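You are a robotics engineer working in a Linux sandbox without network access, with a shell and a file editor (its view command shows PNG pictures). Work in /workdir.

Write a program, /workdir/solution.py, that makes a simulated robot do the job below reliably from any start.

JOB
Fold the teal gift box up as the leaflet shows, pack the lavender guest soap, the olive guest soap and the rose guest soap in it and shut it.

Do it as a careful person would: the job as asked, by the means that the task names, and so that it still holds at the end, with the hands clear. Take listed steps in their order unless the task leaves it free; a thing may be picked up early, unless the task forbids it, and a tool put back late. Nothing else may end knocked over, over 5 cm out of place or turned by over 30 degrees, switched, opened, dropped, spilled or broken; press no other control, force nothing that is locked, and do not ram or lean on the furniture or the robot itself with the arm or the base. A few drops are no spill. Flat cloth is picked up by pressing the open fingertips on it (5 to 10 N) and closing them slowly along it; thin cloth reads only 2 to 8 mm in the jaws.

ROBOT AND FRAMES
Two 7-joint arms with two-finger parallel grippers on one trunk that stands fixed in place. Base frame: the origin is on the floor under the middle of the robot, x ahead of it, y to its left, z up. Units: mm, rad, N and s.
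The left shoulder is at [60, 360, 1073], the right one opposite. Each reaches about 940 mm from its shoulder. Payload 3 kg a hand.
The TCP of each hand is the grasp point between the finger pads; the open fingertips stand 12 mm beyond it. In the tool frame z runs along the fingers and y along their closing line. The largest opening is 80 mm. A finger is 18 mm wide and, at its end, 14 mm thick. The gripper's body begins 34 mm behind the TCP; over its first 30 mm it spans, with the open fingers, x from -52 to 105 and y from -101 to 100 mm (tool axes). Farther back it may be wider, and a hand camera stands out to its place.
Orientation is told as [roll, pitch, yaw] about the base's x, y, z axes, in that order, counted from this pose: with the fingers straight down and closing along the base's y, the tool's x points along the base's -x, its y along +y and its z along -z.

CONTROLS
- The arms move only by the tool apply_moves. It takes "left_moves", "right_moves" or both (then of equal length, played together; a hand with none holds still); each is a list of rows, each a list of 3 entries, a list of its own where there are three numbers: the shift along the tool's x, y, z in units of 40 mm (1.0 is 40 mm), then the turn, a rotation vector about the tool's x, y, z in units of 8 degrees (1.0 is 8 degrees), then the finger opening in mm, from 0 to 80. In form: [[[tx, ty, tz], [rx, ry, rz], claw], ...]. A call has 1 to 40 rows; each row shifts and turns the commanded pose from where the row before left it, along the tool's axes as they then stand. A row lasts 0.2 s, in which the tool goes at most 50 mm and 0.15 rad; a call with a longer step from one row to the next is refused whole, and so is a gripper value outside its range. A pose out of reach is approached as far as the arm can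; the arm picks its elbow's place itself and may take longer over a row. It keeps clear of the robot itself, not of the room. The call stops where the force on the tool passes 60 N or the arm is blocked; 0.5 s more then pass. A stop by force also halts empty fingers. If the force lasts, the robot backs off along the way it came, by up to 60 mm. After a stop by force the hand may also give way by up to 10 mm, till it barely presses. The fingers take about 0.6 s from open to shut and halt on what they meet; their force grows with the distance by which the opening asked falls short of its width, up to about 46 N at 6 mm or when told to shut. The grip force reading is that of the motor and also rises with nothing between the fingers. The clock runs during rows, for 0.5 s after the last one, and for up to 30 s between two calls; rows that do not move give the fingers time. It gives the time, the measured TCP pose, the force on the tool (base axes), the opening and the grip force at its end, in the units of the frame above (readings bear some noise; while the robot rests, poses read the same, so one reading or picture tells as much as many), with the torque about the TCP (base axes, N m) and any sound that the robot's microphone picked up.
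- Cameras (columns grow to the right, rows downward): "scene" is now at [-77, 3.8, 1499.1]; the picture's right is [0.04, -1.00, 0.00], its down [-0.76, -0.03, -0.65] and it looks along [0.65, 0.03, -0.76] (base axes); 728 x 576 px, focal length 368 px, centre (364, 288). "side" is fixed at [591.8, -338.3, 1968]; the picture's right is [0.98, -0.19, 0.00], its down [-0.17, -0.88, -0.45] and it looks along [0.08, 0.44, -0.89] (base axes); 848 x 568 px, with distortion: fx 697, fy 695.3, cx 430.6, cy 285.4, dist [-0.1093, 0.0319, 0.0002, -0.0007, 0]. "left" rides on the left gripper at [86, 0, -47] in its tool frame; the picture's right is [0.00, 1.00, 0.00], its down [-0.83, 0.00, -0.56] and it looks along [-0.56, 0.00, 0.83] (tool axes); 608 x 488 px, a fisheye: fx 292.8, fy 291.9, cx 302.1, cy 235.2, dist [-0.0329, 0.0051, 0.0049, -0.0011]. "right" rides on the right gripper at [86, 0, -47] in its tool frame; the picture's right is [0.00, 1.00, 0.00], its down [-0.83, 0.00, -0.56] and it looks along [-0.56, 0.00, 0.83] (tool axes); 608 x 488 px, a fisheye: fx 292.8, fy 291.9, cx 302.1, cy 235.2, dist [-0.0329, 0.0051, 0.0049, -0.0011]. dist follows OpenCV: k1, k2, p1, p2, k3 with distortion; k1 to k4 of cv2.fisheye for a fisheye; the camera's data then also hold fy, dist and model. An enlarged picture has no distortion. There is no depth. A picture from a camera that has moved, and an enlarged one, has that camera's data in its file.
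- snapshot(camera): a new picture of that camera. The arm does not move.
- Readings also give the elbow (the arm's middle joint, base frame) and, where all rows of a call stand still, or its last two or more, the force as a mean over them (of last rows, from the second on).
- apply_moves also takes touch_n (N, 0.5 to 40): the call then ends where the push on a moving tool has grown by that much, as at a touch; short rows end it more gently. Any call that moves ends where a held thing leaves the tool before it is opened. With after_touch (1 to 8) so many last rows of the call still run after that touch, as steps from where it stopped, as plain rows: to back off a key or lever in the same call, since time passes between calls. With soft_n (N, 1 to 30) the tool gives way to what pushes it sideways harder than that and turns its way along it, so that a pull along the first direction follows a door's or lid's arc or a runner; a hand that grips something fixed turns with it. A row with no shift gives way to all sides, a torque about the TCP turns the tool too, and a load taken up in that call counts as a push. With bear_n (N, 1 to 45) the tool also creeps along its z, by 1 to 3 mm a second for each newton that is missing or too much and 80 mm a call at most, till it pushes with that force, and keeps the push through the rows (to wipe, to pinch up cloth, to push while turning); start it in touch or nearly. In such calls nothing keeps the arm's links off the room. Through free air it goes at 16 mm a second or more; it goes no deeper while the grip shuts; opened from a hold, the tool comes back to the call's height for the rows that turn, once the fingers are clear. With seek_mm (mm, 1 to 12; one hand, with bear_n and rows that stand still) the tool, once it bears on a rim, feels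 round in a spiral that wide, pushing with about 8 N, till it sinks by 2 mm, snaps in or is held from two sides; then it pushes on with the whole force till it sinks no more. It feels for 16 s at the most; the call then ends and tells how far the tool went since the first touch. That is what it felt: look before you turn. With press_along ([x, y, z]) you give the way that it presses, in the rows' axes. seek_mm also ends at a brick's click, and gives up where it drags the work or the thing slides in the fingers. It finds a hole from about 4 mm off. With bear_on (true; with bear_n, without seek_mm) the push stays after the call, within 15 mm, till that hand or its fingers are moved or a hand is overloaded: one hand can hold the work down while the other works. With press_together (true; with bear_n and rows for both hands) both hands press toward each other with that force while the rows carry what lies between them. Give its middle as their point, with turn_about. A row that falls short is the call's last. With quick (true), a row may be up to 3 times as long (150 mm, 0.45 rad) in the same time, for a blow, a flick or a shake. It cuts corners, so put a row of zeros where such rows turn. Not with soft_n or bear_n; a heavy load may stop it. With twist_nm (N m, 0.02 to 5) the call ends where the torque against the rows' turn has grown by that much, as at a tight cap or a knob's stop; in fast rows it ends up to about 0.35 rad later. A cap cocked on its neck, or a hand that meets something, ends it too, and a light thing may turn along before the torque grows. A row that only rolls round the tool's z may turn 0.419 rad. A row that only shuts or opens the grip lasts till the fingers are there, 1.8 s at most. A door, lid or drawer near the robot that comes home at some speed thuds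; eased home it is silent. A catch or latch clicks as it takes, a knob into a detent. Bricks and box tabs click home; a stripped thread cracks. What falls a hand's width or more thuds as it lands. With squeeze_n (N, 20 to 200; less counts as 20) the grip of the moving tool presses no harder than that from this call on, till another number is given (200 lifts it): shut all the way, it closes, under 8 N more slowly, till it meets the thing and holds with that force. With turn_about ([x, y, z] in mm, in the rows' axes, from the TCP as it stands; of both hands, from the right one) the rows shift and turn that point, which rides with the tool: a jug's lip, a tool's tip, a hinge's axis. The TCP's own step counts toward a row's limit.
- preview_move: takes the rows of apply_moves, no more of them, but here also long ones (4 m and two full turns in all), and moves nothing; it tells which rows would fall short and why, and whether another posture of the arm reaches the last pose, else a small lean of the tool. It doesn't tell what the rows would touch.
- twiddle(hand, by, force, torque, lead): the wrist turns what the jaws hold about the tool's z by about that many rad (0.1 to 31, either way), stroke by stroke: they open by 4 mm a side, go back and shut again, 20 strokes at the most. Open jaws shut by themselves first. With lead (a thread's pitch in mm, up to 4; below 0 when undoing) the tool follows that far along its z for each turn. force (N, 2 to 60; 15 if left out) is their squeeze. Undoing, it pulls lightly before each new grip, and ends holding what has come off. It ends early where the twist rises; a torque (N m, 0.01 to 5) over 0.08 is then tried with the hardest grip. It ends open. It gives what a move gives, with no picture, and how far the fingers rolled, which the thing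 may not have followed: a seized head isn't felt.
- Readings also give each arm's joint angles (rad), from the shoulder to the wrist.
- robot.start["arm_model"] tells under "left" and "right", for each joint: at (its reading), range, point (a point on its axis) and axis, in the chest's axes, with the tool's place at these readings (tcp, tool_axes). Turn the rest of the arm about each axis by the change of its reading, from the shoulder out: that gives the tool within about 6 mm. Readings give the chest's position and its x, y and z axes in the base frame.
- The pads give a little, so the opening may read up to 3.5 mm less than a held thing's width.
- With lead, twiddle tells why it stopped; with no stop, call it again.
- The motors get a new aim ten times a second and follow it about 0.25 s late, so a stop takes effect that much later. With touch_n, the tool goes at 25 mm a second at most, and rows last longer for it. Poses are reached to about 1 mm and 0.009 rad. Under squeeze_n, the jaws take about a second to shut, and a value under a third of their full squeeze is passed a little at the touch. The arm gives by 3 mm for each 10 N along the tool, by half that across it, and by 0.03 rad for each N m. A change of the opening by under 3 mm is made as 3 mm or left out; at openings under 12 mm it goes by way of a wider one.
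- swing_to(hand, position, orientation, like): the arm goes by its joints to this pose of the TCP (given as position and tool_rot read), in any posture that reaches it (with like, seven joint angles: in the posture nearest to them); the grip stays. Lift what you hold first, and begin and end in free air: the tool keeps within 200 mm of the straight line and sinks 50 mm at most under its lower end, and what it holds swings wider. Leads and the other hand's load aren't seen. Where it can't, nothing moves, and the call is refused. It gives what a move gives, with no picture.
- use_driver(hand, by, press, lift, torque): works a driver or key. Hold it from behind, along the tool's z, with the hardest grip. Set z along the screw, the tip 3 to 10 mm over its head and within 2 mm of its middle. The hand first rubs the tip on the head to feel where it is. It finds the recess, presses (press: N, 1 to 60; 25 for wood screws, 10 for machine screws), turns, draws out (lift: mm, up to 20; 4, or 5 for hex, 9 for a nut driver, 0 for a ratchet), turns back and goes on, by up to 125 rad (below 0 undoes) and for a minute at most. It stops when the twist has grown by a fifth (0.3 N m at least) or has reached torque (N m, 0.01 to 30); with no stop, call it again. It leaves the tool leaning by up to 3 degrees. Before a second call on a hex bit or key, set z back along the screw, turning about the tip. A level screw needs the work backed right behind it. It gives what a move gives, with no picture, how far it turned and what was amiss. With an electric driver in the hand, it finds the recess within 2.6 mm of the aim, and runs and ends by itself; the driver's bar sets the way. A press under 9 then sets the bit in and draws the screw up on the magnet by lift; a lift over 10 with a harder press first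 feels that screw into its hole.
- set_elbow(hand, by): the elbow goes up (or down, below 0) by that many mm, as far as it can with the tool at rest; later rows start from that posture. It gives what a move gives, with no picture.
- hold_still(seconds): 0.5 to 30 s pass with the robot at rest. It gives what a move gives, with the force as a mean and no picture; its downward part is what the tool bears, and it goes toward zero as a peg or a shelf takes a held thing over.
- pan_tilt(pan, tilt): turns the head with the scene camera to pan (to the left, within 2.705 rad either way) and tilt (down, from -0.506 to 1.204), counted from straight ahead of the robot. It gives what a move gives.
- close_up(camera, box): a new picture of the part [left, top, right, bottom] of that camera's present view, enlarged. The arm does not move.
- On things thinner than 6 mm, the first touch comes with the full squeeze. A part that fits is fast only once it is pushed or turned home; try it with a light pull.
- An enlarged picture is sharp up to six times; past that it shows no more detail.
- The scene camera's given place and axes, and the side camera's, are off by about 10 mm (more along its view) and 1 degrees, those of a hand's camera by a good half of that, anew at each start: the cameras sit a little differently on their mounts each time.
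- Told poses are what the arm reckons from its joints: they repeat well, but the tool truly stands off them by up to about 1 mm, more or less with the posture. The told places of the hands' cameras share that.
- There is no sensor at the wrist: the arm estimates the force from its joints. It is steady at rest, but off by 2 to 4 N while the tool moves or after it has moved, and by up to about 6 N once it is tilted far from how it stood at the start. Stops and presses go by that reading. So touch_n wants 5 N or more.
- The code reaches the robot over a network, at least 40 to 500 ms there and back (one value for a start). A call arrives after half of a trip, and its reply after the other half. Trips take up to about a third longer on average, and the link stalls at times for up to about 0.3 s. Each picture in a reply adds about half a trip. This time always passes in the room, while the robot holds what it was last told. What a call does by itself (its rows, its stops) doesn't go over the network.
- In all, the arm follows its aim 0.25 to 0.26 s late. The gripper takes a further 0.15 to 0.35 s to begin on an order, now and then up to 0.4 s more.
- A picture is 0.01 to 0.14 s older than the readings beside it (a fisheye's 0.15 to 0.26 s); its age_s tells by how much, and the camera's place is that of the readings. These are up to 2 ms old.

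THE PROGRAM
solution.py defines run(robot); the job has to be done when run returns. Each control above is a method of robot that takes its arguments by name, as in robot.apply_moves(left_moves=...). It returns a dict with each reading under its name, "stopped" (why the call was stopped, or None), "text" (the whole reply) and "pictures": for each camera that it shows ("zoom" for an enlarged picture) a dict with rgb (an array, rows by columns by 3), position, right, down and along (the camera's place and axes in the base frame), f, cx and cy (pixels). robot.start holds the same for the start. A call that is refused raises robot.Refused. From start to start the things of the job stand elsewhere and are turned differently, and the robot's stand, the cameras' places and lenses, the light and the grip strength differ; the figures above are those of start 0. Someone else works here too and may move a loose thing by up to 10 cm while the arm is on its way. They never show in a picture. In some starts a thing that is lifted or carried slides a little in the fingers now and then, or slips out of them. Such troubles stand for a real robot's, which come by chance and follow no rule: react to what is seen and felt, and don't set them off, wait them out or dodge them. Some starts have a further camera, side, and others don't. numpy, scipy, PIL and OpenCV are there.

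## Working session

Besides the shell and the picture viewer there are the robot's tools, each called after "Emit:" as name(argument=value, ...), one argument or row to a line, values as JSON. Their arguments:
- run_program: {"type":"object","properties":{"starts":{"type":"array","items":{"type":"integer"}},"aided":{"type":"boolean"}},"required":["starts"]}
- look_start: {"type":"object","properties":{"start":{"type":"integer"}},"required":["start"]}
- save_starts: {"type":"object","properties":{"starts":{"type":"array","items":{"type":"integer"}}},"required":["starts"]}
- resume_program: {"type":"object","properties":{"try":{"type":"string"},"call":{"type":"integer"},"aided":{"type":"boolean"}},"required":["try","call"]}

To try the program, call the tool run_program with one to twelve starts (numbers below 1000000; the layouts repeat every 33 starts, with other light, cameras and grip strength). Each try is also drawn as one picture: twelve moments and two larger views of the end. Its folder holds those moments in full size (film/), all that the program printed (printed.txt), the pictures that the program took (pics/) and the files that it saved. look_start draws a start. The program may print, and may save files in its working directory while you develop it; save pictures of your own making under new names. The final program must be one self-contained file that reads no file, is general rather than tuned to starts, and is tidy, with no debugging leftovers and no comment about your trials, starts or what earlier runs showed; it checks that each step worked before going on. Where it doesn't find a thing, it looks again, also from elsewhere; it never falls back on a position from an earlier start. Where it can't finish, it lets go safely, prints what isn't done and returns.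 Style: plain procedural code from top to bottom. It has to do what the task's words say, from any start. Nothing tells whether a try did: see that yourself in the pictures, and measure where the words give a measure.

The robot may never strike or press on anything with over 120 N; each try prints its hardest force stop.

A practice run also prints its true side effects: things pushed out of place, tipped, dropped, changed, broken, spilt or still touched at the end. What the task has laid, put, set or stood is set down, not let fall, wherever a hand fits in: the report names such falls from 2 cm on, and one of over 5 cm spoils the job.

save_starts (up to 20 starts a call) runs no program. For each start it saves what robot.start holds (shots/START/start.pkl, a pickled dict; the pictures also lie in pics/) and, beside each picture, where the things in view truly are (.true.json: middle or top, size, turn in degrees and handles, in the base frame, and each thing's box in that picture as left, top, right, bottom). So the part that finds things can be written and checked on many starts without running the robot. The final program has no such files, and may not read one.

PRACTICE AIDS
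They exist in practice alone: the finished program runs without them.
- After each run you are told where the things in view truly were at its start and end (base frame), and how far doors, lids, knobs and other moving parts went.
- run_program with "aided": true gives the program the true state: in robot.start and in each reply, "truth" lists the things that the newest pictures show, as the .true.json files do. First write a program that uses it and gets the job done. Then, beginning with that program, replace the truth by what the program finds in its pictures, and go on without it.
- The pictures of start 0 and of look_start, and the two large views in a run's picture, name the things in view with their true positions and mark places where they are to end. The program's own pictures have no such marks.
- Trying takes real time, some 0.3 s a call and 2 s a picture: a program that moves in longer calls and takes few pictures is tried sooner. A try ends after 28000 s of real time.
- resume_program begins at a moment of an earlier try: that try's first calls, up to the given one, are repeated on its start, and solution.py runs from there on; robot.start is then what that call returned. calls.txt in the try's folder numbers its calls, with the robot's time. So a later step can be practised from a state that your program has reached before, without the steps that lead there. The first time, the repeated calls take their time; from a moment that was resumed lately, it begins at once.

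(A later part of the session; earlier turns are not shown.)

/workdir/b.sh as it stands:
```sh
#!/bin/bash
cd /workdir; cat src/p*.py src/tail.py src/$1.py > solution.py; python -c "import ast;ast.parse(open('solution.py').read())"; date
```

```bash
cd /workdir && cat src/p5_walls.py src/p6_lid.py
```

```text
# ---------------------------------------------------------------- folding the walls

def sag(point):
    """How far the card may hang down at a point of the box's frame, by how far that lies beyond the table."""
    overhang = -mapped(S.inside, carried(ground_frame(), point)[:2])
    return np.interp(overhang, [20, 80], [0, 6])


def come_down(hand, point, axes, gap, corner=TIP, least_sag=0):
    """Lowers the shut fingers beside the card to just clear of the table, and tells whether they felt it."""
    travel(hand, spot(point + 8 * UP, axes, 0, corner))
    on_table = not move(hand, shifted(hand, -13 * UP), step=1, touch_n=5)
    if not on_table:
        gap -= max(least_sag, sag(point))
    elif where(hand, corner)[2] > 5:
        raise Stuck("the fingers came down on something")
    else:
        S.height_error[hand] += where(hand, corner)[2] - TOUCH_GAP
        S.aim[hand] = tool(hand)
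    move(hand, spot(point + (TOUCH_GAP + gap) * UP, axes, 0, corner))
    return on_table


def push_blank(hand, contact, inward, heading, distance):
    """Pushes the flat blank along the table by its edge."""
    facing = 180 + 55 * SIDES[hand] - S.box["yaw"]
    axes = attitude(facing + wrap(inward - facing, 180))
    tip = np.append(contact, 0) - FINGER_HALF_WIDTH * toward(inward)
    gap, path = 1.3, []
    on_table = come_down(hand, tip - 14 * toward(inward), axes, gap)
    for part in np.linspace(0, 1, 9):
        x, y, turn = push_result(contact, heading, part * distance)
        pushed = frame((x, y, 0), turn * UP)
        height = TOUCH_GAP + gap - (0 if on_table else sag(carried(pushed, (*contact, 0))))
        path.append(spot(tip + height * UP, axes, 0, within=ground_frame() @ pushed))
    move(hand, *path, step=5, touch_n=10)
    x, y, turn = push_result(contact, heading, max(0, (where(hand) - tip) @ toward(heading)))
    S.box["x"], S.box["y"] = laid(box_place(), [(x, y)])[0]
    S.box["yaw"] += turn
    move(hand, shifted(hand, 3 * UP - 8 * toward(inward)))


def place_blank():
    """Pushes the blank to where both hands can work on it, and corrects the cameras' places there."""
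    goal = best_place(FOR_WALLS, slid=False)
    good = min(25, merit(goal, FOR_WALLS) - 6)
    for _ in range(16):
        push = plan_push(goal) if merit(box_place(), FOR_WALLS) < good else None
        if push is None:
            break
        push_blank(*push)
        look()
    if merit(box_place(), FOR_WALLS) < good - 25:
        raise Stuck("the flat box is not where both hands reach it")
    middle = carried(ground_frame(), BALANCE)
    if (fit_box(view_from_above("left", middle), place_unknowns(S.box), 10) < 0.5 or not align_scene_camera()
            or fit_box(view_from_above("right", middle), mount_unknowns("right"), 30) < 0.5):
        raise Stuck("the views of the flat box do not agree")


def side_of(hand):
    """The sign of the box's x on this hand's side."""
    return SIDES[hand] if sin(S.box["yaw"]) < 0 else -SIDES[hand]


def other(hand):
    return HANDS[1 - HANDS.index(hand)]


def outward(hand, lean, turn=0):
    """The attitude in which the two hands fit side by side: the camera and the wrist to the outside."""
    return attitude(90 - 90 * side_of(hand) + turn, (side_of(hand) * lean, 0))


def press_on(hand, point, axes, opening, force, corner=TIP):
    travel(hand, spot(point + 12 * UP, axes, opening, corner))
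    touch_down(hand, 20)
    if where(hand, corner)[2] > point[2] + 9:
        raise Stuck(f"the {hand} hand came down on something")
    bear(hand, force, bear_on=True)


def hold_down(hand, x, y, lean, opening, force=25):
    """Presses the card to the table, x from the middle on the hand's own side."""
    press_on(hand, (side_of(hand) * x, y, CARD), outward(hand, lean), opening, force)


def leading_corner(axes, out, opening=0):
    """The edge of the fingertips that leads when they move against the direction out."""
    across = -np.round(axes.T @ out)[:2] * [FINGER_HALF_WIDTH, FINGER_THICKNESS + opening / 2]
    return (*across, TIP[2])


def lift_edge(hand, crease, out, width, heading, angle):
    """Presses the fingertips against a flat panel's edge and takes it up, so that it stays off the table."""
    axes = attitude(heading, -3 * out[:2])
    corner = leading_corner(axes, out)
    for gap, least_sag in ((0.8, 0), (0.6, 4), (0.4, 6)):
        come_down(hand, crease + (width + 6) * out, axes, gap, corner, least_sag)
        bear(hand, 12, -out)
        resistance = S.read[hand + "_ft_force"] @ ground_frame()[:3, :3] @ out
        caught = resistance > 6 and (where(hand, corner) - crease) @ out > width - 8
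        if caught:
            # The arc widens a little, so that the pressure eases and the card does not buckle.
            arc = [(width + a / 40) * (sin(a) * UP + cos(a) * out) - width * out for a in range(3, angle + 1, 3)]
            move(hand, *[shifted(hand, shift) for shift in arc], step=4)
        move(hand, spot(crease + (width + 16) * out + 30 * UP, axes, 0, corner), step=12)
        if caught:
            return
    raise Stuck("the fingers did not catch the card's edge")


def behind_panel(width, angle):
    """How far out from the crease and how high the fingertips stand to push a panel over to this angle."""
    radius = np.interp(angle, [70, 90, 110], [width, width - 8, width - 12])
    out = radius * cos(angle) + CARD / 2 * sin(angle) - np.interp(angle, [0, 70, 130, 170], [3, 0, 0, 6])
    return out, max(2.5, radius * sin(angle) + CARD / 2 * (1 - cos(angle)) - np.interp(angle, [70, 90], [8, 0]))


def fold_panel(hand, name, crease, out, width, headings, lean, angle, seconds):
    """Lifts a flat panel, pushes it well past where it is to stay, and holds it while the crease sets."""
    def at(along, height, part):
        axes = attitude(headings[1], (side_of(hand) * lean * min(1, part), 0))
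        return spot(crease + along * out + height * UP, axes, 0, leading_corner(axes, out))

    out, lies_flat = toward(out), S.box[name] < 15
    expect({name: KEPT_BEND * angle})
    if lies_flat:
        lift_edge(hand, crease, out, width, headings[0], 45)
    else:
        travel(hand, at(width + 16, 30, 0))
    go(hand, at(width + 16, 30, 0), at(width + 8, 2.5, 0))
    move(hand, *[at(*behind_panel(width, a), a / 90) for a in range(10, angle + 1, 5)], step=5, touch_n=16)
    if (where(hand) - crease) @ out > behind_panel(width, angle - 15)[0] + 22:
        raise Stuck(f"the {name} was not pushed far enough")
    wait(seconds)
    rise(hand, 100)
    look()
    if S.box[name] < KEPT_BEND * angle - 20:
        raise Stuck(f"the {name} did not stay folded")


def fold_side(hand):
    hold_down(other(hand), 50, 0, 12, 50, 22)
    out = 90 - 90 * side_of(hand)
    fold_panel(hand, f"{hand} side", (side_of(hand) * 96.5, 0, 0), out, 48, (270, out), 12, 135, 6)


def fold_ear(hand, end, angle):
    """Straddles the side with open fingers and draws the ear at its front (-1) or back (1) end in."""
    side = side_of(hand)

    def at(a, opening, shift=(0, 0, 0)):
        axes = outward(hand, np.interp(a, [110, 140], [12, 5]), -side * end * np.interp(a, [10, 60], [28, 8]))
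        radius = np.interp(a, [90, 91, 120, 170], [46, 28.6, 28.6, 60])
        off = np.interp(a, [130, 160], [1.5, 4.5])
        point = ([100, 58.2, 0] + radius * toward(a + 90) + off * toward(a)) * [side, end, 0]
        point -= axes @ [FINGER_HALF_WIDTH * (1 if a > 90 else -1), opening / 2 * np.sign(axes[1, 1] * end), 0]
        point[2] = np.interp(a, [30, 60, 120, 150], [14, 17, 17, 11])
        return spot(point + shift, axes, opening)

    expect({f"{hand} {'back' if end > 0 else 'front'} ear": KEPT_BEND * angle})
    travel(hand, at(-10, 80, (side * 12, 0, 48)), 100)
    go(hand, at(-10, 80), step=8, touch_n=10)
    move(hand, *[at(a, 80) for a in range(0, 61, 10)], step=5, touch_n=12)
    grip(hand, 40)
    move(hand, *[at(a, 40) for a in range(90, angle + 1, 10)], step=5, touch_n=18)
    if length(tool(hand)[:3, 3] - at(angle, 40)[0][:3, 3]) > 14:
        raise Stuck("the ear was not drawn in far enough")
    if end > 0:
        wait(5)
    move(hand, *[at(a, 40) for a in range(angle, 109, -10)], step=5)
    move(hand, at(80, 80), at(60, 80), step=5)
    rise(hand, 100)


def fold_ears(hand):
    hold_down(other(hand), 22 if S.box[f"{other(hand)} back ear"] > 45 else 45, 0, 12, 40, 20)
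    expect({f"{hand} side": 73})
    fold_ear(hand, 1, 150)
    fold_ear(hand, -1, 130)
    look()


def roll_front():
    """Folds the front wall up and the inner wall over it, and presses the tabs home."""
    hold_down("left", 8, 98, 10, 80)
    crease, out, width = np.array([53, -109.6, 0]), toward(270), 55
    lies_flat = S.box["front wall"] + S.box["wall top"] < 20
    expect({"front wall": 90, "wall top": 90, "inner wall": 90})

    def leading(y, z, lean=0):
        axes = attitude(0, (10, -lean))
        return spot((66, y, z), axes, 44, leading_corner(axes, out, 44))

    def backing(z, lean, opening, slack=0):
        """The outer finger holds the front wall upright while the inner one turns the inner wall down."""
        return spot((66, FRONT - 5 - slack, z), attitude(0, (10, -lean)), opening, (0, max(opening, 10) / 2, TIP[2]))

    arc = [behind_panel(width, a) for a in range(15, 81, 5)]
    sweep = [leading(-61.6 - 72 * cos(a), 73 * sin(a), min(42, a - 35)) for a in range(48, 109, 12)]
    if lies_flat:
        lift_edge("right", crease, out, width, 0, 60)
    else:
        travel("right", leading(-205, 30))
    go("right", leading(-205, 30), leading(-200, 6), leading(-175, 5), step=8)
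    move("right", *[leading(crease[1] - along, height) for along, height in arc], step=5, touch_n=15)
    # The inner finger carries the walls up till the outer one is behind the front wall.
    for _ in range(3):
        move("right", *sweep, backing(39, 35, 36), step=5, touch_n=20)
        if where("right")[1] > -55:
            break
        move("right", *sweep[:-2][::-1], step=10)
    else:
        raise Stuck("the front wall does not come up")
    # An ear that the inner wall has drawn in blocks it, and springs back when the wall is eased.
    for force in (22, 25, 28, 31, 34, 34):
        if move("right", backing(30, 0, 36), step=3, touch_n=force):
            break
        move("right", backing(41, 38, 36, 4), backing(39, 35, 36), step=3, touch_n=30)
    else:
        raise Stuck("the inner wall does not go down over the ears")
    # The robot may stop by itself where the inner wall's edge slides off the finger's pad.
    for _ in range(4):
        if move("right", backing(16, 0, 27), step=3, touch_n=25):
            break
    rise("left", 100)
    for _ in range(3):
        if move("right", backing(12, -6, 27), backing(15, -6, 27), step=3, touch_n=25):
            break
    else:
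        raise Stuck("the inner wall does not go down to the floor")
    # The tabs drag on the floor. Rocking the hand as it squeezes lifts the inner wall and lets them slide.
    for _ in range(6):
        move("right", *[backing(16, lean, 0) for lean in (-6, -6, -6, -6, -3, 0, 3, 6, 6)])
        if S.read["right_gripper_width"] < 10.5:
            break
    if not 5 < S.read["right_gripper_width"] < 16:
        raise Stuck("the fingers did not get the front wall")
    move("right", backing(15, 0, 0))
    press_on("left", (-42, FRONT, RIM + 3), outward("left", 12), 0, 30)
    # With a light squeeze the fingers slide down the front wall and draw the inner wall along.
    grip("right", 0, squeeze_n=20)
    for z in (12, 9, 6, 5, 5, 5, 5):
        if S.clicks < 2:
            move("right", *[backing(z, lean, 0) for lean in (0, -3, -6, -3, 0)])
    grip("right", 30, squeeze_n=200)
    rise("right", 100)
    look()
    if S.clicks < 2 or S.box["front wall"] < 80:
        raise Stuck("the tabs did not click home")
    S.box.update({name: 90 for name in PANELS if name.endswith(("side", "ear", "top", "inner wall", "front wall"))})


# ---------------------------------------------------------------- back wall, wings and flap

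SHUT = {"back wall": 90, "lid": 90, "flap": 90}


def on_front_wall(heading, opening, height=30):
    return spot((0, FRONT, height), attitude(heading), opening, within=tray_frame())


def take_tray(heading):
    """Takes the box by its front wall."""
    travel("left", on_front_wall(heading, 40, 70))
    go("left", on_front_wall(heading, 40), step=8, touch_n=8)
    if not 6 < grip("left", 0) < 14:
        raise Stuck("the fingers did not get the front wall")


def carry_tray(heading, goal):
    """Slides, turns and tips the box that the left hand holds."""
    changes = {key: value - S.box[key] for key, value in goal.items()}
    most_in_a_row = {"x": 15, "y": 15, "yaw": 4, "back wall": 4, "tipped": 0.04}
    rows = int(max(abs(change) / most_in_a_row[key] for key, change in changes.items())) + 1
    states, path = [], []
    for left_to_go in np.linspace(1, 0, rows + 1)[1:]:
        S.box.update({key: goal[key] - left_to_go * change for key, change in changes.items()})
        states.append(dict(S.box))
        path.append(on_front_wall(heading, 0))
    if not move("left", *path) or S.read["left_gripper_width"] < 6:
        S.box.update(states[np.argmin([length(pose[:3, 3] - tool("left")[:3, 3]) for pose, _ in path])])
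        S.unchecked["tipped"] = 1
        raise Stuck("the box was not carried all the way")


def leave_tray(heading):
    grip("left", 40)
    go("left", on_front_wall(heading, 40, 75), step=12)
    look()


def bring_tray(needs):
    """Brings the box to a place that suits the next stage of the work."""
    x, y, yaw = best_place(needs)
    turn = wrap(yaw - S.box["yaw"])
    heading = min((0, 180), key=lambda h: abs(wrap(wrist_turn("left", on_front_wall(h, 0)[0]) + turn / 2)))
    take_tray(heading)
    if needs["tipped"]:
        S.box["back wall"] = BACK_BEND
    carry_tray(heading, {"x": x, "y": y, "yaw": S.box["yaw"] + turn, "tipped": needs["tipped"]})
    leave_tray(heading)


def fold_back_wall():
    """Tips the tray up against the back wall, which the table holds, and sets it back on its floor."""
    take_tray(180)
    S.unchecked["back wall"] = BACK_BEND
    carry_tray(180, {"tipped": 1, "back wall": 92})
    wait(3)
    carry_tray(180, {"tipped": 0, "back wall": BACK_BEND})
    leave_tray(180)
    if S.box["back wall"] < BACK_BEND - 12:
        raise Stuck("the back wall did not stay folded")


def fold_wing(hand):
    side = side_of(hand)
    name = "left wing" if side < 0 else "right wing"
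    hold_down(other(hand), 67, 196, 12, 20)
    fold_panel(hand, name, (side * 92, 189, 0), 90 - 90 * side, 40, (90, 90), 0, 170, 5)


def fold_flap():
    """Leaves the flap short of square, so that it will press against the front wall and hold the lid shut."""
    hold_down("left", 12, 148, 8, 36, 30)
    heading = 90 - 90 * side_of("right")
    fold_panel("right", "flap", (side_of("right") * 60, 222.7, 0), 90, 40, (heading, heading), 8, 120, 1)


def firm_tabs():
    """Presses the inner wall down, which carrying the box by it draws up a little."""
    press_on("left", (0, FRONT, RIM), attitude(180), 0, 30)
    look()


def tuck_flap():
    """The left hand pushes the lid over while the right one first holds the box and then bends the flap in."""
    def along(angle):
        return np.array([0, cos(angle), sin(angle)])

    def behind_lid(angle, shift=(0, 0, 0)):
        opening, lean = np.interp(angle, [70, 110], [0, 80]), np.interp(angle, [163, 178], [38, 25])
        point = BACK_CREASE + np.interp(angle, [40, 75], [155, 128]) * along(angle)
        if angle > 90:
            point = LID_CREASE + 80 * along(angle)
        return spot(point + CARD / 2 * along(angle - 90) + shift, attitude(180, (0, lean)), opening,
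                    (0, -opening / 2 - FINGER_THICKNESS, TIP[2]))

    def on_flap(lid, flap, gap=CARD / 2):
        point = LID_CREASE + 113 * along(lid) + 21 * along(lid + flap) + gap * along(lid + flap - 90)
        return spot(point, axes, 50, corner)

    axes, corner = attitude(270, (0, -33)), (-FINGER_HALF_WIDTH, 0, TIP[2])
    press_on("right", (0, FRONT - 0.5, RIM), axes, 50, 15, corner)
    first = min(S.box["back wall"] - 9, 80)
    travel("left", behind_lid(first, (0, 15, 0)))
    go("left", *[behind_lid(angle) for angle in np.linspace(first, 90, 20)], touch_n=15)
    go("left", *[behind_lid(angle) for angle in range(94, 130, 5)], touch_n=15)
    move("right", shifted("right", (0, -8, 9)))
    S.aim["right"] = tool("right")
    go("right", shifted("right", (0, -38, 12)), step=12)
    go("left", *[behind_lid(angle) for angle in range(134, 151, 4)], touch_n=15)
    go("right", on_flap(150, 60, 45), on_flap(150, 60, 6), step=8)
    angles = [*np.linspace((150, 60), (152, 112), 12), *np.linspace((153, 112), (163, 112), 8)]
    play({"left": [behind_lid(lid) for lid, _ in angles], "right": [on_flap(*both) for both in angles]})
    go("right", shifted("right", (0, -60, 30)), step=20)
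    park("right")
    move("left", *[behind_lid(angle) for angle in range(166, 179, 3)], touch_n=15)
    wait(6)
    go("left", shifted("left", (0, 15, 25)), shifted("left", (0, 130, 35)), step=8)


def lid_angle():
    return S.box["back wall"] + S.box["lid"]


def check_lid(least):
    expect(SHUT)
    rise("left", 200)
    wait(3)
    look()
    if lid_angle() < least:
        raise Stuck("the lid did not stay shut")


def shut_lid():
    if lid_angle() < 160:
        S.unchecked.update(SHUT)
        tuck_flap()
        check_lid(160)
    S.unchecked.update(SHUT)
    travel("left", spot((0, -35, RIM + 45), attitude(90), 60))
    move("left", spot((0, -35, RIM + 1), attitude(90), 60), step=4, touch_n=15)
    wait(4)
    check_lid(174)
```

```bash
cd /workdir && cat src/p7_soaps.py src/p8_run.py; cat src/tail.py src/m1.py
```

```text
# ---------------------------------------------------------------- the soaps

# Tints are the logarithms of red and of blue over green.
SOAPS = {"lavender": (0.15, 0.31), "olive": (-0.28, -0.25), "rose": (0.31, 0.13)}
SURROUNDINGS = [(0.17, -0.25), (0.18, -0.5), (0, 0), (-0.67, 0), (-0.35, 0)]  # wood, grey things and the box
SOAP_SIZES = [(60, 36, 21), (60, 21, 36)]
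BOARD_THICKNESS = 10
BETWEEN_EARS = 30  # farther from the box's middle, opening fingers would wedge against a back ear


def soap_middle(soap):
    return np.array([soap[key] for key in "xyz"])


def soap_faces(soap):
    pose = frame(soap_middle(soap), soap["yaw"] * UP)
    half = np.array(soap["size"]) / 2 - 0.7  # its edges are rounded
    ring = np.array([(1, -1, 0), (1, 1, 0), (-1, 1, 0), (-1, -1, 0)])
    top, bottom = carried(pose, (ring + UP) * half), carried(pose, (ring[::-1] - UP) * half)
    return [top, bottom, *rim_faces(top, bottom)]


def in_box(point):
    return (abs(carried(np.linalg.inv(ground_frame()), point)[:2]) < (90, 52)).all()


def tints(view):
    """The tint of each pixel of a view, and that of the table in it."""
    tint = np.log((view.rgb[..., ::2] + 4) / (view.rgb[..., 1:2] + 4))
    bare = MAP_CORNER + CELL * np.argwhere((S.inside > 30) & (S.room > 60))[::5, ::-1]
    pixels = project(view, np.insert(bare.astype(float), 2, S.box["z"], -1))[None]
    colours = sample(view.rgb, pixels, 0)
    seen = (colours.min(-1) > 30) & (tealness(colours) < 0)
    return tint, np.median(sample(tint, pixels, 0)[seen], 0) if seen.any() else SURROUNDINGS[0]


def overexposed(view):
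    """The places of a view that are redder than the camera can show."""
    return view.rgb[..., 0] > 248


def true_tints(view):
    """A view's tints without its camera's colour cast. The whole room, as the scene camera shows it, is grey."""
    (room, table), (tint, table_here) = tints(S.scene), tints(view)
    tint += table - table_here - np.median(room, (0, 1))
    tint[overexposed(view), 0] = np.clip(3 * tint[overexposed(view), 0], 0, SOAPS["rose"][0])
    return tint


def likeness(tint, colour, other_soaps):
    """Above zero where a tint is nearer to this colour than to those of the surroundings and these soaps."""
    others = SURROUNDINGS + [SOAPS[name] for name in other_soaps]
    return (np.min([length(tint - rival) for rival in others], 0) - length(tint - colour)).astype(np.float32)


def own_colour(view, tint, name):
    """A soap's tint in this very view if it lies where it was last seen, else its usual one."""
    if name in S.soaps:
        top = tint[silhouette(view, soap_faces(S.soaps[name])[:1]) > 0]
        if len(top) and length(np.median(top, 0) - SOAPS[name]) < 0.2:
            return np.median(top, 0)
    return SOAPS[name]


def soap_patches(view, name):
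    """The patches of a view that may be this soap: the middle, the part in its own colour, all of it and its field."""
    tint = true_tints(view)
    like = likeness(tint, own_colour(view, tint, name), SOAPS.keys() - {name}) > 0
    _, labels, stats, centres = cv2.connectedComponentsWithStats(broad_parts(like & (view.rgb.max(-1) > 40), 5))
    cut_off = np.union1d(labels[[0, -1]], labels[:, [0, -1]])
    for label in 1 + np.argsort(-stats[1:, cv2.CC_STAT_AREA])[:8]:
        core, middle = labels == label, seen_at(view, centres[label], S.box["z"] + 20)
        area = core.sum() * scale(view, middle) ** 2
        if label in cut_off or not 700 < area < 6000 or mapped(S.inside, middle[:2]) < -20:
            continue
        # A soap's shaded sides can have another soap's colour, so only its neighbours' colours bound it.
        neighbours = {other_name for other_name, soap in S.soaps.items() if length(soap_middle(soap) - middle) < 65}
        field = likeness(tint, np.median(tint[core], 0), neighbours - {name})
        parts = cv2.connectedComponents(broad_parts((field > 0) | core, 5))[1]
        whole = parts == parts[core].max()
        votes = like[whole & ~overexposed(view)]
        if votes.sum() >= 0.4 * len(votes):
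            yield centres[label], core, whole, field


def spot_soap(view, name):
    """The soap as a view shows it, or None."""
    best = (0, None)
    for centre, core, whole, field in soap_patches(view, name):
        packed = in_box(seen_at(view, centre, S.box["z"] + 20))
        ground = S.box["z"] + (CARD if packed else BOARD_THICKNESS)
        for size, yaw in product(SOAP_SIZES, range(0, 180, 45)):
            soap = dict(zip("xyz", seen_at(view, centre, ground + size[2] / 2)), yaw=yaw, size=size)
            height = [] if view.camera == "scene" else [(soap, "z", 3)]
            score = fit(view, field, partial(soap_faces, soap), place_unknowns(soap) + height, 16)
            score += overlap(view, soap_faces(soap), whole) - 0.05 * SOAP_SIZES.index(size)
            top = silhouette(view, soap_faces(soap)[:1]) > 0
            if core[top].sum() > top.sum() / 2:
                best = best_of([best, (score - (1.0 if packed else 1.25), soap)])
    return best[1]


def soap_views(name):
    """Close views of the table, from where the soap was last seen outward, and then views from the hands."""
    park(*HANDS)
    tiles = np.mgrid[450:1000:250, -750:800:250].reshape(2, -1).T
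    tiles = tiles[mapped(S.inside, tiles) > -100]
    last = soap_middle(S.soaps[name])[:2] if name in S.soaps else box_place()[:2]
    for tile in [last] + sorted(tiles, key=lambda tile: length(tile - last)):
        yield close_up(np.array([[*tile, S.box["z"]]]), 210)
    for beside_box in ((0, 0, 0), (150, -60, 0), (0, -150, 0)):
        yield view_from_above("right", carried(ground_frame(), beside_box), turn=90, height=200)
    yield from (view for view in views_of_the_table() if view.camera != "scene")


def find_soap(name):
    for view in soap_views(name):
        soap = spot_soap(view, name)
        if soap:
            S.soaps[name] = soap
            return soap_middle(soap)
    raise Stuck(f"the {name} soap is not to be seen")


def map_soaps():
    """Adds the soaps to the map of the table, in which their colours may not stand out."""
    taken = np.zeros(S.room.shape, np.uint8)
    for name in SOAPS:
        find_soap(name)
        outline = (soap_faces(S.soaps[name])[0][:, :2] - MAP_CORNER) / CELL
        cv2.fillConvexPoly(taken, np.round(outline).astype(np.int32), 1)
    S.room = np.minimum(S.room, distance_from(taken > 0) + 2 * CELL)
    park(*HANDS)


def arm_stretch(hand, pose):
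    """The distance from the shoulder to the wrist."""
    out = carried(pose, (0, 0, -207)) - [*SHOULDER[hand], S.read["chest position"][2]]
    return np.hypot(out @ pose[:3, 2], length(out @ pose[:3, :2]) - 88)


def crowding(pose, opening, points):
    """How far these points reach into the hand or into a margin round it."""
    x, y, z = carried(np.linalg.inv(pose), points).T
    behind_tips = TIP[2] - z
    thickness = np.interp(behind_tips, [0, 34], [FINGER_THICKNESS, 25.5])
    fingers = [FINGER_HALF_WIDTH - abs(x), opening / 2 + thickness - abs(y), behind_tips]
    palm = [35 - abs(x), 102 - abs(y), behind_tips - 46]
    camera = [81 - abs(x - 29), 45 - abs(y), behind_tips - 46]
    return max(0, 4 + np.min([fingers, palm, camera], 1).max())


def choose_grasp(name, hands):
    """The grasp on a soap that keeps clearest of other things and is as upright as the arm's reach allows."""
    soap, grasps = S.soaps[name], []
    faces = box_faces() + [soap_faces(S.soaps[other_name])[0] for other_name in S.soaps if other_name != name]
    edges = np.vstack([np.linspace(face, np.roll(face, 1, 0), 20).reshape(-1, 3) for face in faces])
    edges = edges[np.argsort(length(edges - soap_middle(soap)))[:1500]]
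    places = {depth: free_place(name, depth / 2) for depth in soap["size"][:2]}
    for turn, lean, sideways, gap in product((-90, 90, 0, 180), range(-8, 41, 4), range(-12, 13, 4), (20, 9)):
        width, depth = soap["size"][:2] if turn % 180 else soap["size"][1::-1]
        height = max(8 - soap["size"][2] / 2, soap["size"][2] / 2 - 16) + abs(lean) / 12
        aside = places[depth] - np.clip(places[depth], -BETWEEN_EARS, BETWEEN_EARS)
        aside = np.clip(aside, 6 - depth / 2, depth / 2 - 6)
        pose, opening = spot((aside, 0, height), attitude(0, (-lean, sideways)), width + gap,
                             within=frame(soap_middle(soap), (soap["yaw"] + turn) * UP))
        cost = abs(lean) + 2 * abs(sideways) + 12 * crowding(pose, opening, edges) - 2.5 * width - gap
        for hand in hands:
            stretch, twist = arm_stretch(hand, pose), abs(wrist_turn(hand, pose))
            strain = 5 * max(0, stretch - 698) + 5 * max(0, twist - 150) + twist / 60 + stretch / 50
            grasps.append(SimpleNamespace(cost=cost + strain, hand=hand, pose=pose, opening=opening, lean=lean,
                                          size=(depth, width, soap["size"][2])))
    return min(grasps, key=lambda grasp: grasp.cost)


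def short_of(grasp, distance, opening=None):
    return grasp.pose @ frame((0, 0, -distance)), grasp.opening if opening is None else opening


def holds(grasp):
    width = S.read[grasp.hand + "_gripper_width"]
    return width > 17 and abs(width - grasp.size[1]) < 17


def take_soap(name):
    """Looks at the soap from close by and takes it."""
    for _ in range(4):
        grasp = choose_grasp(name, HANDS)
        park(other(grasp.hand))
        travel(grasp.hand, short_of(grasp, 90, 80), elbow_out=False)
        soap = spot_soap(snapshot(grasp.hand), name)
        if soap is None:
            break
        earlier, S.soaps[name] = grasp, soap
        grasp = choose_grasp(name, [grasp.hand])
        if length(grasp.pose[:3, 3] - earlier.pose[:3, 3]) > 25:
            continue
        travel(grasp.hand, short_of(grasp, 70), 70)
        go(grasp.hand, short_of(grasp, 45))
        if not move(grasp.hand, short_of(grasp, 0), step=5, touch_n=8):
            move(grasp.hand, shifted(grasp.hand, 2 * UP))
            if length(tool(grasp.hand)[:3, 3] - grasp.pose[:3, 3]) > 8:
                raise Stuck(f"the fingers did not get down beside the {name} soap")
        grip(grasp.hand, 0)
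        if not holds(grasp):
            raise Stuck(f"the fingers did not get the {name} soap")
        grasp.middle = carried(np.linalg.inv(tool(grasp.hand)), soap_middle(soap)) * [1, 0, 1]
        return grasp
    raise Stuck(f"the {name} soap is not where it was seen")


def free_place(name, half_width):
    """The x in the box at which a soap keeps clear of the other soaps, and of the sides where the wings go."""
    places = np.arange(half_width - 80, 81 - half_width)
    gaps = [np.full(len(places), 6)]
    for other_name, soap in S.soaps.items():
        if other_name != name and in_box(soap_middle(soap)):
            x = carried(np.linalg.inv(ground_frame()), soap_faces(soap)[0])[:, 0]
            gaps.append(np.maximum(x.min() - places, places - x.max()) - half_width)
    return places[np.argmax(np.min(gaps, 0) - np.maximum(abs(places) - 42, 0) / 5 + places / 100)]


def lay_soap(name, grasp):
    """Carries the held soap low over the front wall and sets it down in the box."""
    def over(heading, height):
        return spot((x, 7, height), attitude(heading), 0, grasp.middle)

    # A soap that was taken at a slant comes down on one edge and settles away from the camera.
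    hand, lean, (half_width, _, half_height) = grasp.hand, grasp.lean, np.array(grasp.size) / 2
    x = free_place(name, half_width) - half_width * (1 - cos(lean)) * np.sign(lean) - half_height * sin(lean)
    hang = half_height * cos(lean) + half_width * abs(sin(lean))
    low = RIM + hang + 10
    go(hand, (tool(hand) @ frame((0, 0, -30)), 0), step=10)
    behind_box = where(hand)[1] > 30
    travel(hand, over(heading_of(tool(hand)[:3, 0]) - S.box["yaw"], low), None if behind_box else low)
    travel(hand, over(180, low), RIM)
    if not holds(grasp):
        raise Stuck(f"the {name} soap slipped out of the fingers")
    move(hand, over(180, CARD + hang - 1), step=4, touch_n=10)
    if not holds(grasp) or where(hand, grasp.middle)[2] > hang + 30:
        raise Stuck(f"the {name} soap was not set down in the box")
    width = S.read[hand + "_gripper_width"]
    grip(hand, min(80, width + 6))
    move(hand, shifted(hand, 20 * UP), step=5)
    if grip(hand, width - 14) > width - 8:
        raise Stuck("the box came up with the fingers")
    rise(hand, 85)


def pack_soap(name):
    """Lays a soap in the box. One that has fallen in is taken up once more to be set in its place."""
    for other_name in sorted(SOAPS.keys() - S.settled - {name}):
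        find_soap(other_name)
    if in_box(find_soap(name)):
        if name in S.settled:
            return
        S.settled.add(name)
    grasp = take_soap(name)
    try:
        lay_soap(name, grasp)
    except Stuck:
        grip(grasp.hand, S.opening[grasp.hand])
        if holds(grasp):
            travel(grasp.hand, short_of(grasp, 90, 0))
            move(grasp.hand, short_of(grasp, 0, 0), step=5, touch_n=8)
        raise
    S.settled.add(name)
    look()
    if not in_box(find_soap(name)):
        raise Stuck(f"the {name} soap is not in the box")


def check_soaps():
    for name in SOAPS:
        pack_soap(name)


# ---------------------------------------------------------------- the job

def let_go():
    """Opens the hands where they are and draws them back."""
    for hand in sorted(HANDS, key=lambda hand: length(S.read[hand + "_ft_force"])):
        S.aim[hand] = tool(hand)
        width = S.read[hand + "_gripper_width"]
        if width > S.opening[hand] + 30:
            move(hand, shifted(hand, -where(hand)[2] * UP), step=4, touch_n=8)
        if width > S.opening[hand] + 2:
            grip(hand, min(80, width + 20))
        if where(hand)[2] < 170:
            move(hand, (tool(hand) @ frame((0, 0, -45)), S.opening[hand]), step=10)
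            grip(hand, 80)
            rise(hand, 120)


def attempt(step, *arguments):
    """Does a step, and where that fails lets go, looks at the box again and starts the step anew."""
    for tries_left in (3, 2, 1, 0):
        try:
            if tries_left < 3 and step is not survey:
                look()
            return step(*arguments)
        except (Stuck, S.robot.Refused) as trouble:
            print(f"{step.__name__}: {trouble}")
            let_go()
            if tries_left == 0:
                raise


def run(robot):
    S.robot, S.read, S.arm_model = robot, robot.start, robot.start["arm_model"]
    S.clicks, S.unchecked, S.soaps, S.settled = 0, {}, {}, set()
    S.opening, S.height_error = dict.fromkeys(HANDS, 80), dict.fromkeys(HANDS, 0)
    S.aim = {hand: tool(hand) for hand in HANDS}
    S.box = dict.fromkeys([*PANELS, "x", "y", "yaw", "tipped"], 0.0)
    S.box["z"] = min(tool(hand)[2, 3] for hand in HANDS) - 240
    steps = [("finding the flat box", survey), ("finding the soaps", map_soaps),
             ("bringing the box within reach", place_blank)]
    steps += [(f"folding the {hand} side", fold_side, hand) for hand in HANDS]
    steps += [(f"folding the {hand} ears", fold_ears, hand) for hand in HANDS]
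    steps += [("rolling the front wall", roll_front), ("turning the box", bring_tray, FOR_LID),
              ("folding the back wall", fold_back_wall), ("laying the lid on the table", bring_tray, FOR_WINGS)]
    steps += [("folding a wing", fold_wing, hand) for hand in HANDS]
    steps += [("folding the flap", fold_flap), ("standing the box on its floor", bring_tray, FOR_LID),
              ("firming the tabs", firm_tabs)]
    steps += [(f"packing the {name} soap", pack_soap, name) for name in SOAPS]
    steps += [("checking that all soaps are in", check_soaps), ("shutting the lid", shut_lid)]
    for number, (_, *step) in enumerate(steps):
        try:
            attempt(*step)
        except (Stuck, robot.Refused):
            print("Not done:", ", ".join(words for words, *_ in steps[number:]))
            return
    print("The box is folded, packed and shut.")


import sys as _sys, time as _time, pickle as _pickle, traceback as _tb
np.set_printoptions(suppress=True,precision=1,linewidth=200)
ABBR={"left side":"LS","right side":"RS","left front ear":"LFE","right front ear":"RFE","left back ear":"LBE","right back ear":"RBE","front wall":"FW","wall top":"WT","inner wall":"IW","back wall":"BW","lid":"LID","left lid wing":"LW","right lid wing":"RW","lid flap":"FL"}
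TR={}; SHOWN={}
def log(*a):
    with open('log.txt','a') as f: print(*a,file=f)
class Spy:
    def __init__(s,r): s.r=r; s.start=r.start; s.Refused=r.Refused; s.n=0; s.t=0
    def __getattr__(s,name):
        def call(**kw):
            fs=[f.name for f in _tb.extract_stack()][:-1]; fs=fs[len(fs)-fs[::-1].index('run'):]
            try: r=getattr(s.r,name)(**kw)
            except s.Refused as e: log('## REFUSED',s.n,name,e); raise
            s.n+=1; s.t=r.get('clock',s.t)
            for t in r.get('truth') or []: TR[t['name'].replace('teal gift box','box')]=t
            now={a:round(TR['box '+k]['now']) for k,a in ABBR.items() if 'box '+k in TR}
            for k,t in TR.items():
                if k=='box' or 'soap' in k: now[k[:4]]=(*[round(v) for v in t['centre']],round(t['yaw']),round(t.get('tilt',0)))
            ch=[k for k in now if k not in SHOWN or np.abs(np.subtract(now[k],SHOWN[k])).max()>1]; SHOWN.update({k:now[k] for k in ch})
            o=[f'{s.n} t{s.t:.0f}','/'.join(f for f in fs if f not in('play','move','go','<genexpr>','<listcomp>','attempt','stage','_run'))[-40:]]
            if 'left_position' in r and hasattr(S,'box'):
                S.read=r
                for h in HANDS:
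                    if h+'_moves' in kw: o+=[h[0].upper(),where(h),'F',np.round(ground_frame()[:3,:3].T@r[h+'_ft_force']).astype(int),f"g{r[h+'_gripper_width']:.1f}"]
            if r.get('stopped'): o+=['touch' if 'as much as was asked' in r['stopped'] else 'STOP:'+r['stopped'][26:150]]
            o+=['SHORT:'+l.split('can: ')[-1][:110] for l in r['text'].split('\n') if 'out of reach' in l]
            if name=='swing_to': o+=['swing',kw['hand'],np.array(r[kw['hand']+'_joint angles'])]
            if r.get('heard'): o+=['HEARD',r['heard']]
            with open('text.txt','a') as f: print(s.n,[l for l in r['text'].split('\n') if not l.startswith(('left_','right_','chest','head','clock')) or 'joint a' in l or 'elbow' in l],file=f)
            log(*o,*[f'{k}={now[k]}'.replace(' ','') for k in ch]); return r
        return call
def cmp(tag):
    if 'box' not in TR: return log('##',tag,S.robot.n,box_place(),' '.join(f"{a}={S.box[k.replace('lid ','')]:.0f}" for k,a in ABBR.items()))
    T=TR['box']; c=carried(tray_frame(),[0,0,1.5])
    log('##',tag,S.robot.n,f't{S.robot.t:.0f}',np.round(box_place()),'err',np.array([*(c-T['centre']),wrap(S.box['yaw']-T['yaw'])]),' '.join(f"{a}={S.box[k.replace('lid ','')]:.0f}/{TR['box '+k]['now']:.0f}" for k,a in ABBR.items() if 'box '+k in TR and (k.replace('lid ','') in S.unchecked or abs(S.box[k.replace('lid ','')]-TR['box '+k]['now'])>8)))
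_rc=read_creases; _lk=look; LQ=[]
def read_creases(view,panels):
    q=_rc(view,panels); LQ.append((q,view)); return q
def look():
    LQ.clear(); un=dict(S.unchecked)
    try: _lk()
    finally:
        view=LQ[-1][1]; u2,S.unchecked=S.unchecked,un; cmp('look '+'/'.join(f'{max(a for a,_ in LQ[k:k+2]):.2f}' for k in range(0,min(16,len(LQ)),2))+(f" tip{S.box['tipped']:.0f}" if S.box['tipped'] else '')); S.unchecked=u2
        im=view.rgb.astype(np.uint8); _pickle.dump((SimpleNamespace(**{**vars(view),'rgb':im}),dict(S.box),S.mount,TR),open(f'look{S.robot.n:03d}.pkl','wb'))
        for f in box_faces(): cv2.polylines(im,[np.round(project(view,f)).astype(np.int32)],True,(255,255,0))
        cv2.imwrite(f'look{S.robot.n:03d}.jpg',im[...,::-1])
def keep(): _pickle.dump({k:(SimpleNamespace(**{**vars(v),'rgb':v.rgb.astype(np.uint8)}) if k=='scene' else v) for k,v in vars(S).items() if k not in('robot','read')},open(f'state{S.robot.n:03d}.pkl','wb'))
_ss=spot_soap
def spot_soap(view,name):
    r=_ss(view,name); t=TR.get(name+' guest soap')
    if not r: log('## soap',name,view.camera,'none')
    if r:
        log('## soap',name,view.camera,np.round([r[k] for k in 'xyz']),r['size'][1],*(['err',np.array([r[k] for k in 'xyz'])-t['centre'],round(wrap(r['yaw']-t['yaw'],180),1)] if t else []))
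    if 1:
        im=view.rgb.astype(np.uint8); _pickle.dump((SimpleNamespace(**{**vars(view),'rgb':im}),dict(S.box),S.mount,TR),open(f'soap{S.robot.n:03d}.pkl','wb'))
    return r
_at=attempt; FIRST=0; LAST=99; NSTEP=[0]
def attempt(step,*a):
    NSTEP[0]+=1
    if NSTEP[0]==FIRST: vars(S).update(STATE); S.scene=snapshot('scene'); wait(0.5)
    if not FIRST<=NSTEP[0]<=LAST: return
    _at(step,*a); keep(); log('## done',NSTEP[0],step.__name__,S.robot.n,f't{S.robot.t:.0f}')
_print=print
def print(*a,**k):
    if not k: log('## PRINT',*a)
    _print(*a,**k)
_run=run; N0=0
def run(robot):
    spy=Spy(robot); spy.n=N0; spy.start={'arm_model':None,**spy.start}; _run(spy)
```

```bash
cd /workdir && cp -r src src_bak_062 && ./b.sh m1
```

```text
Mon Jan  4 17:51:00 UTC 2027
```

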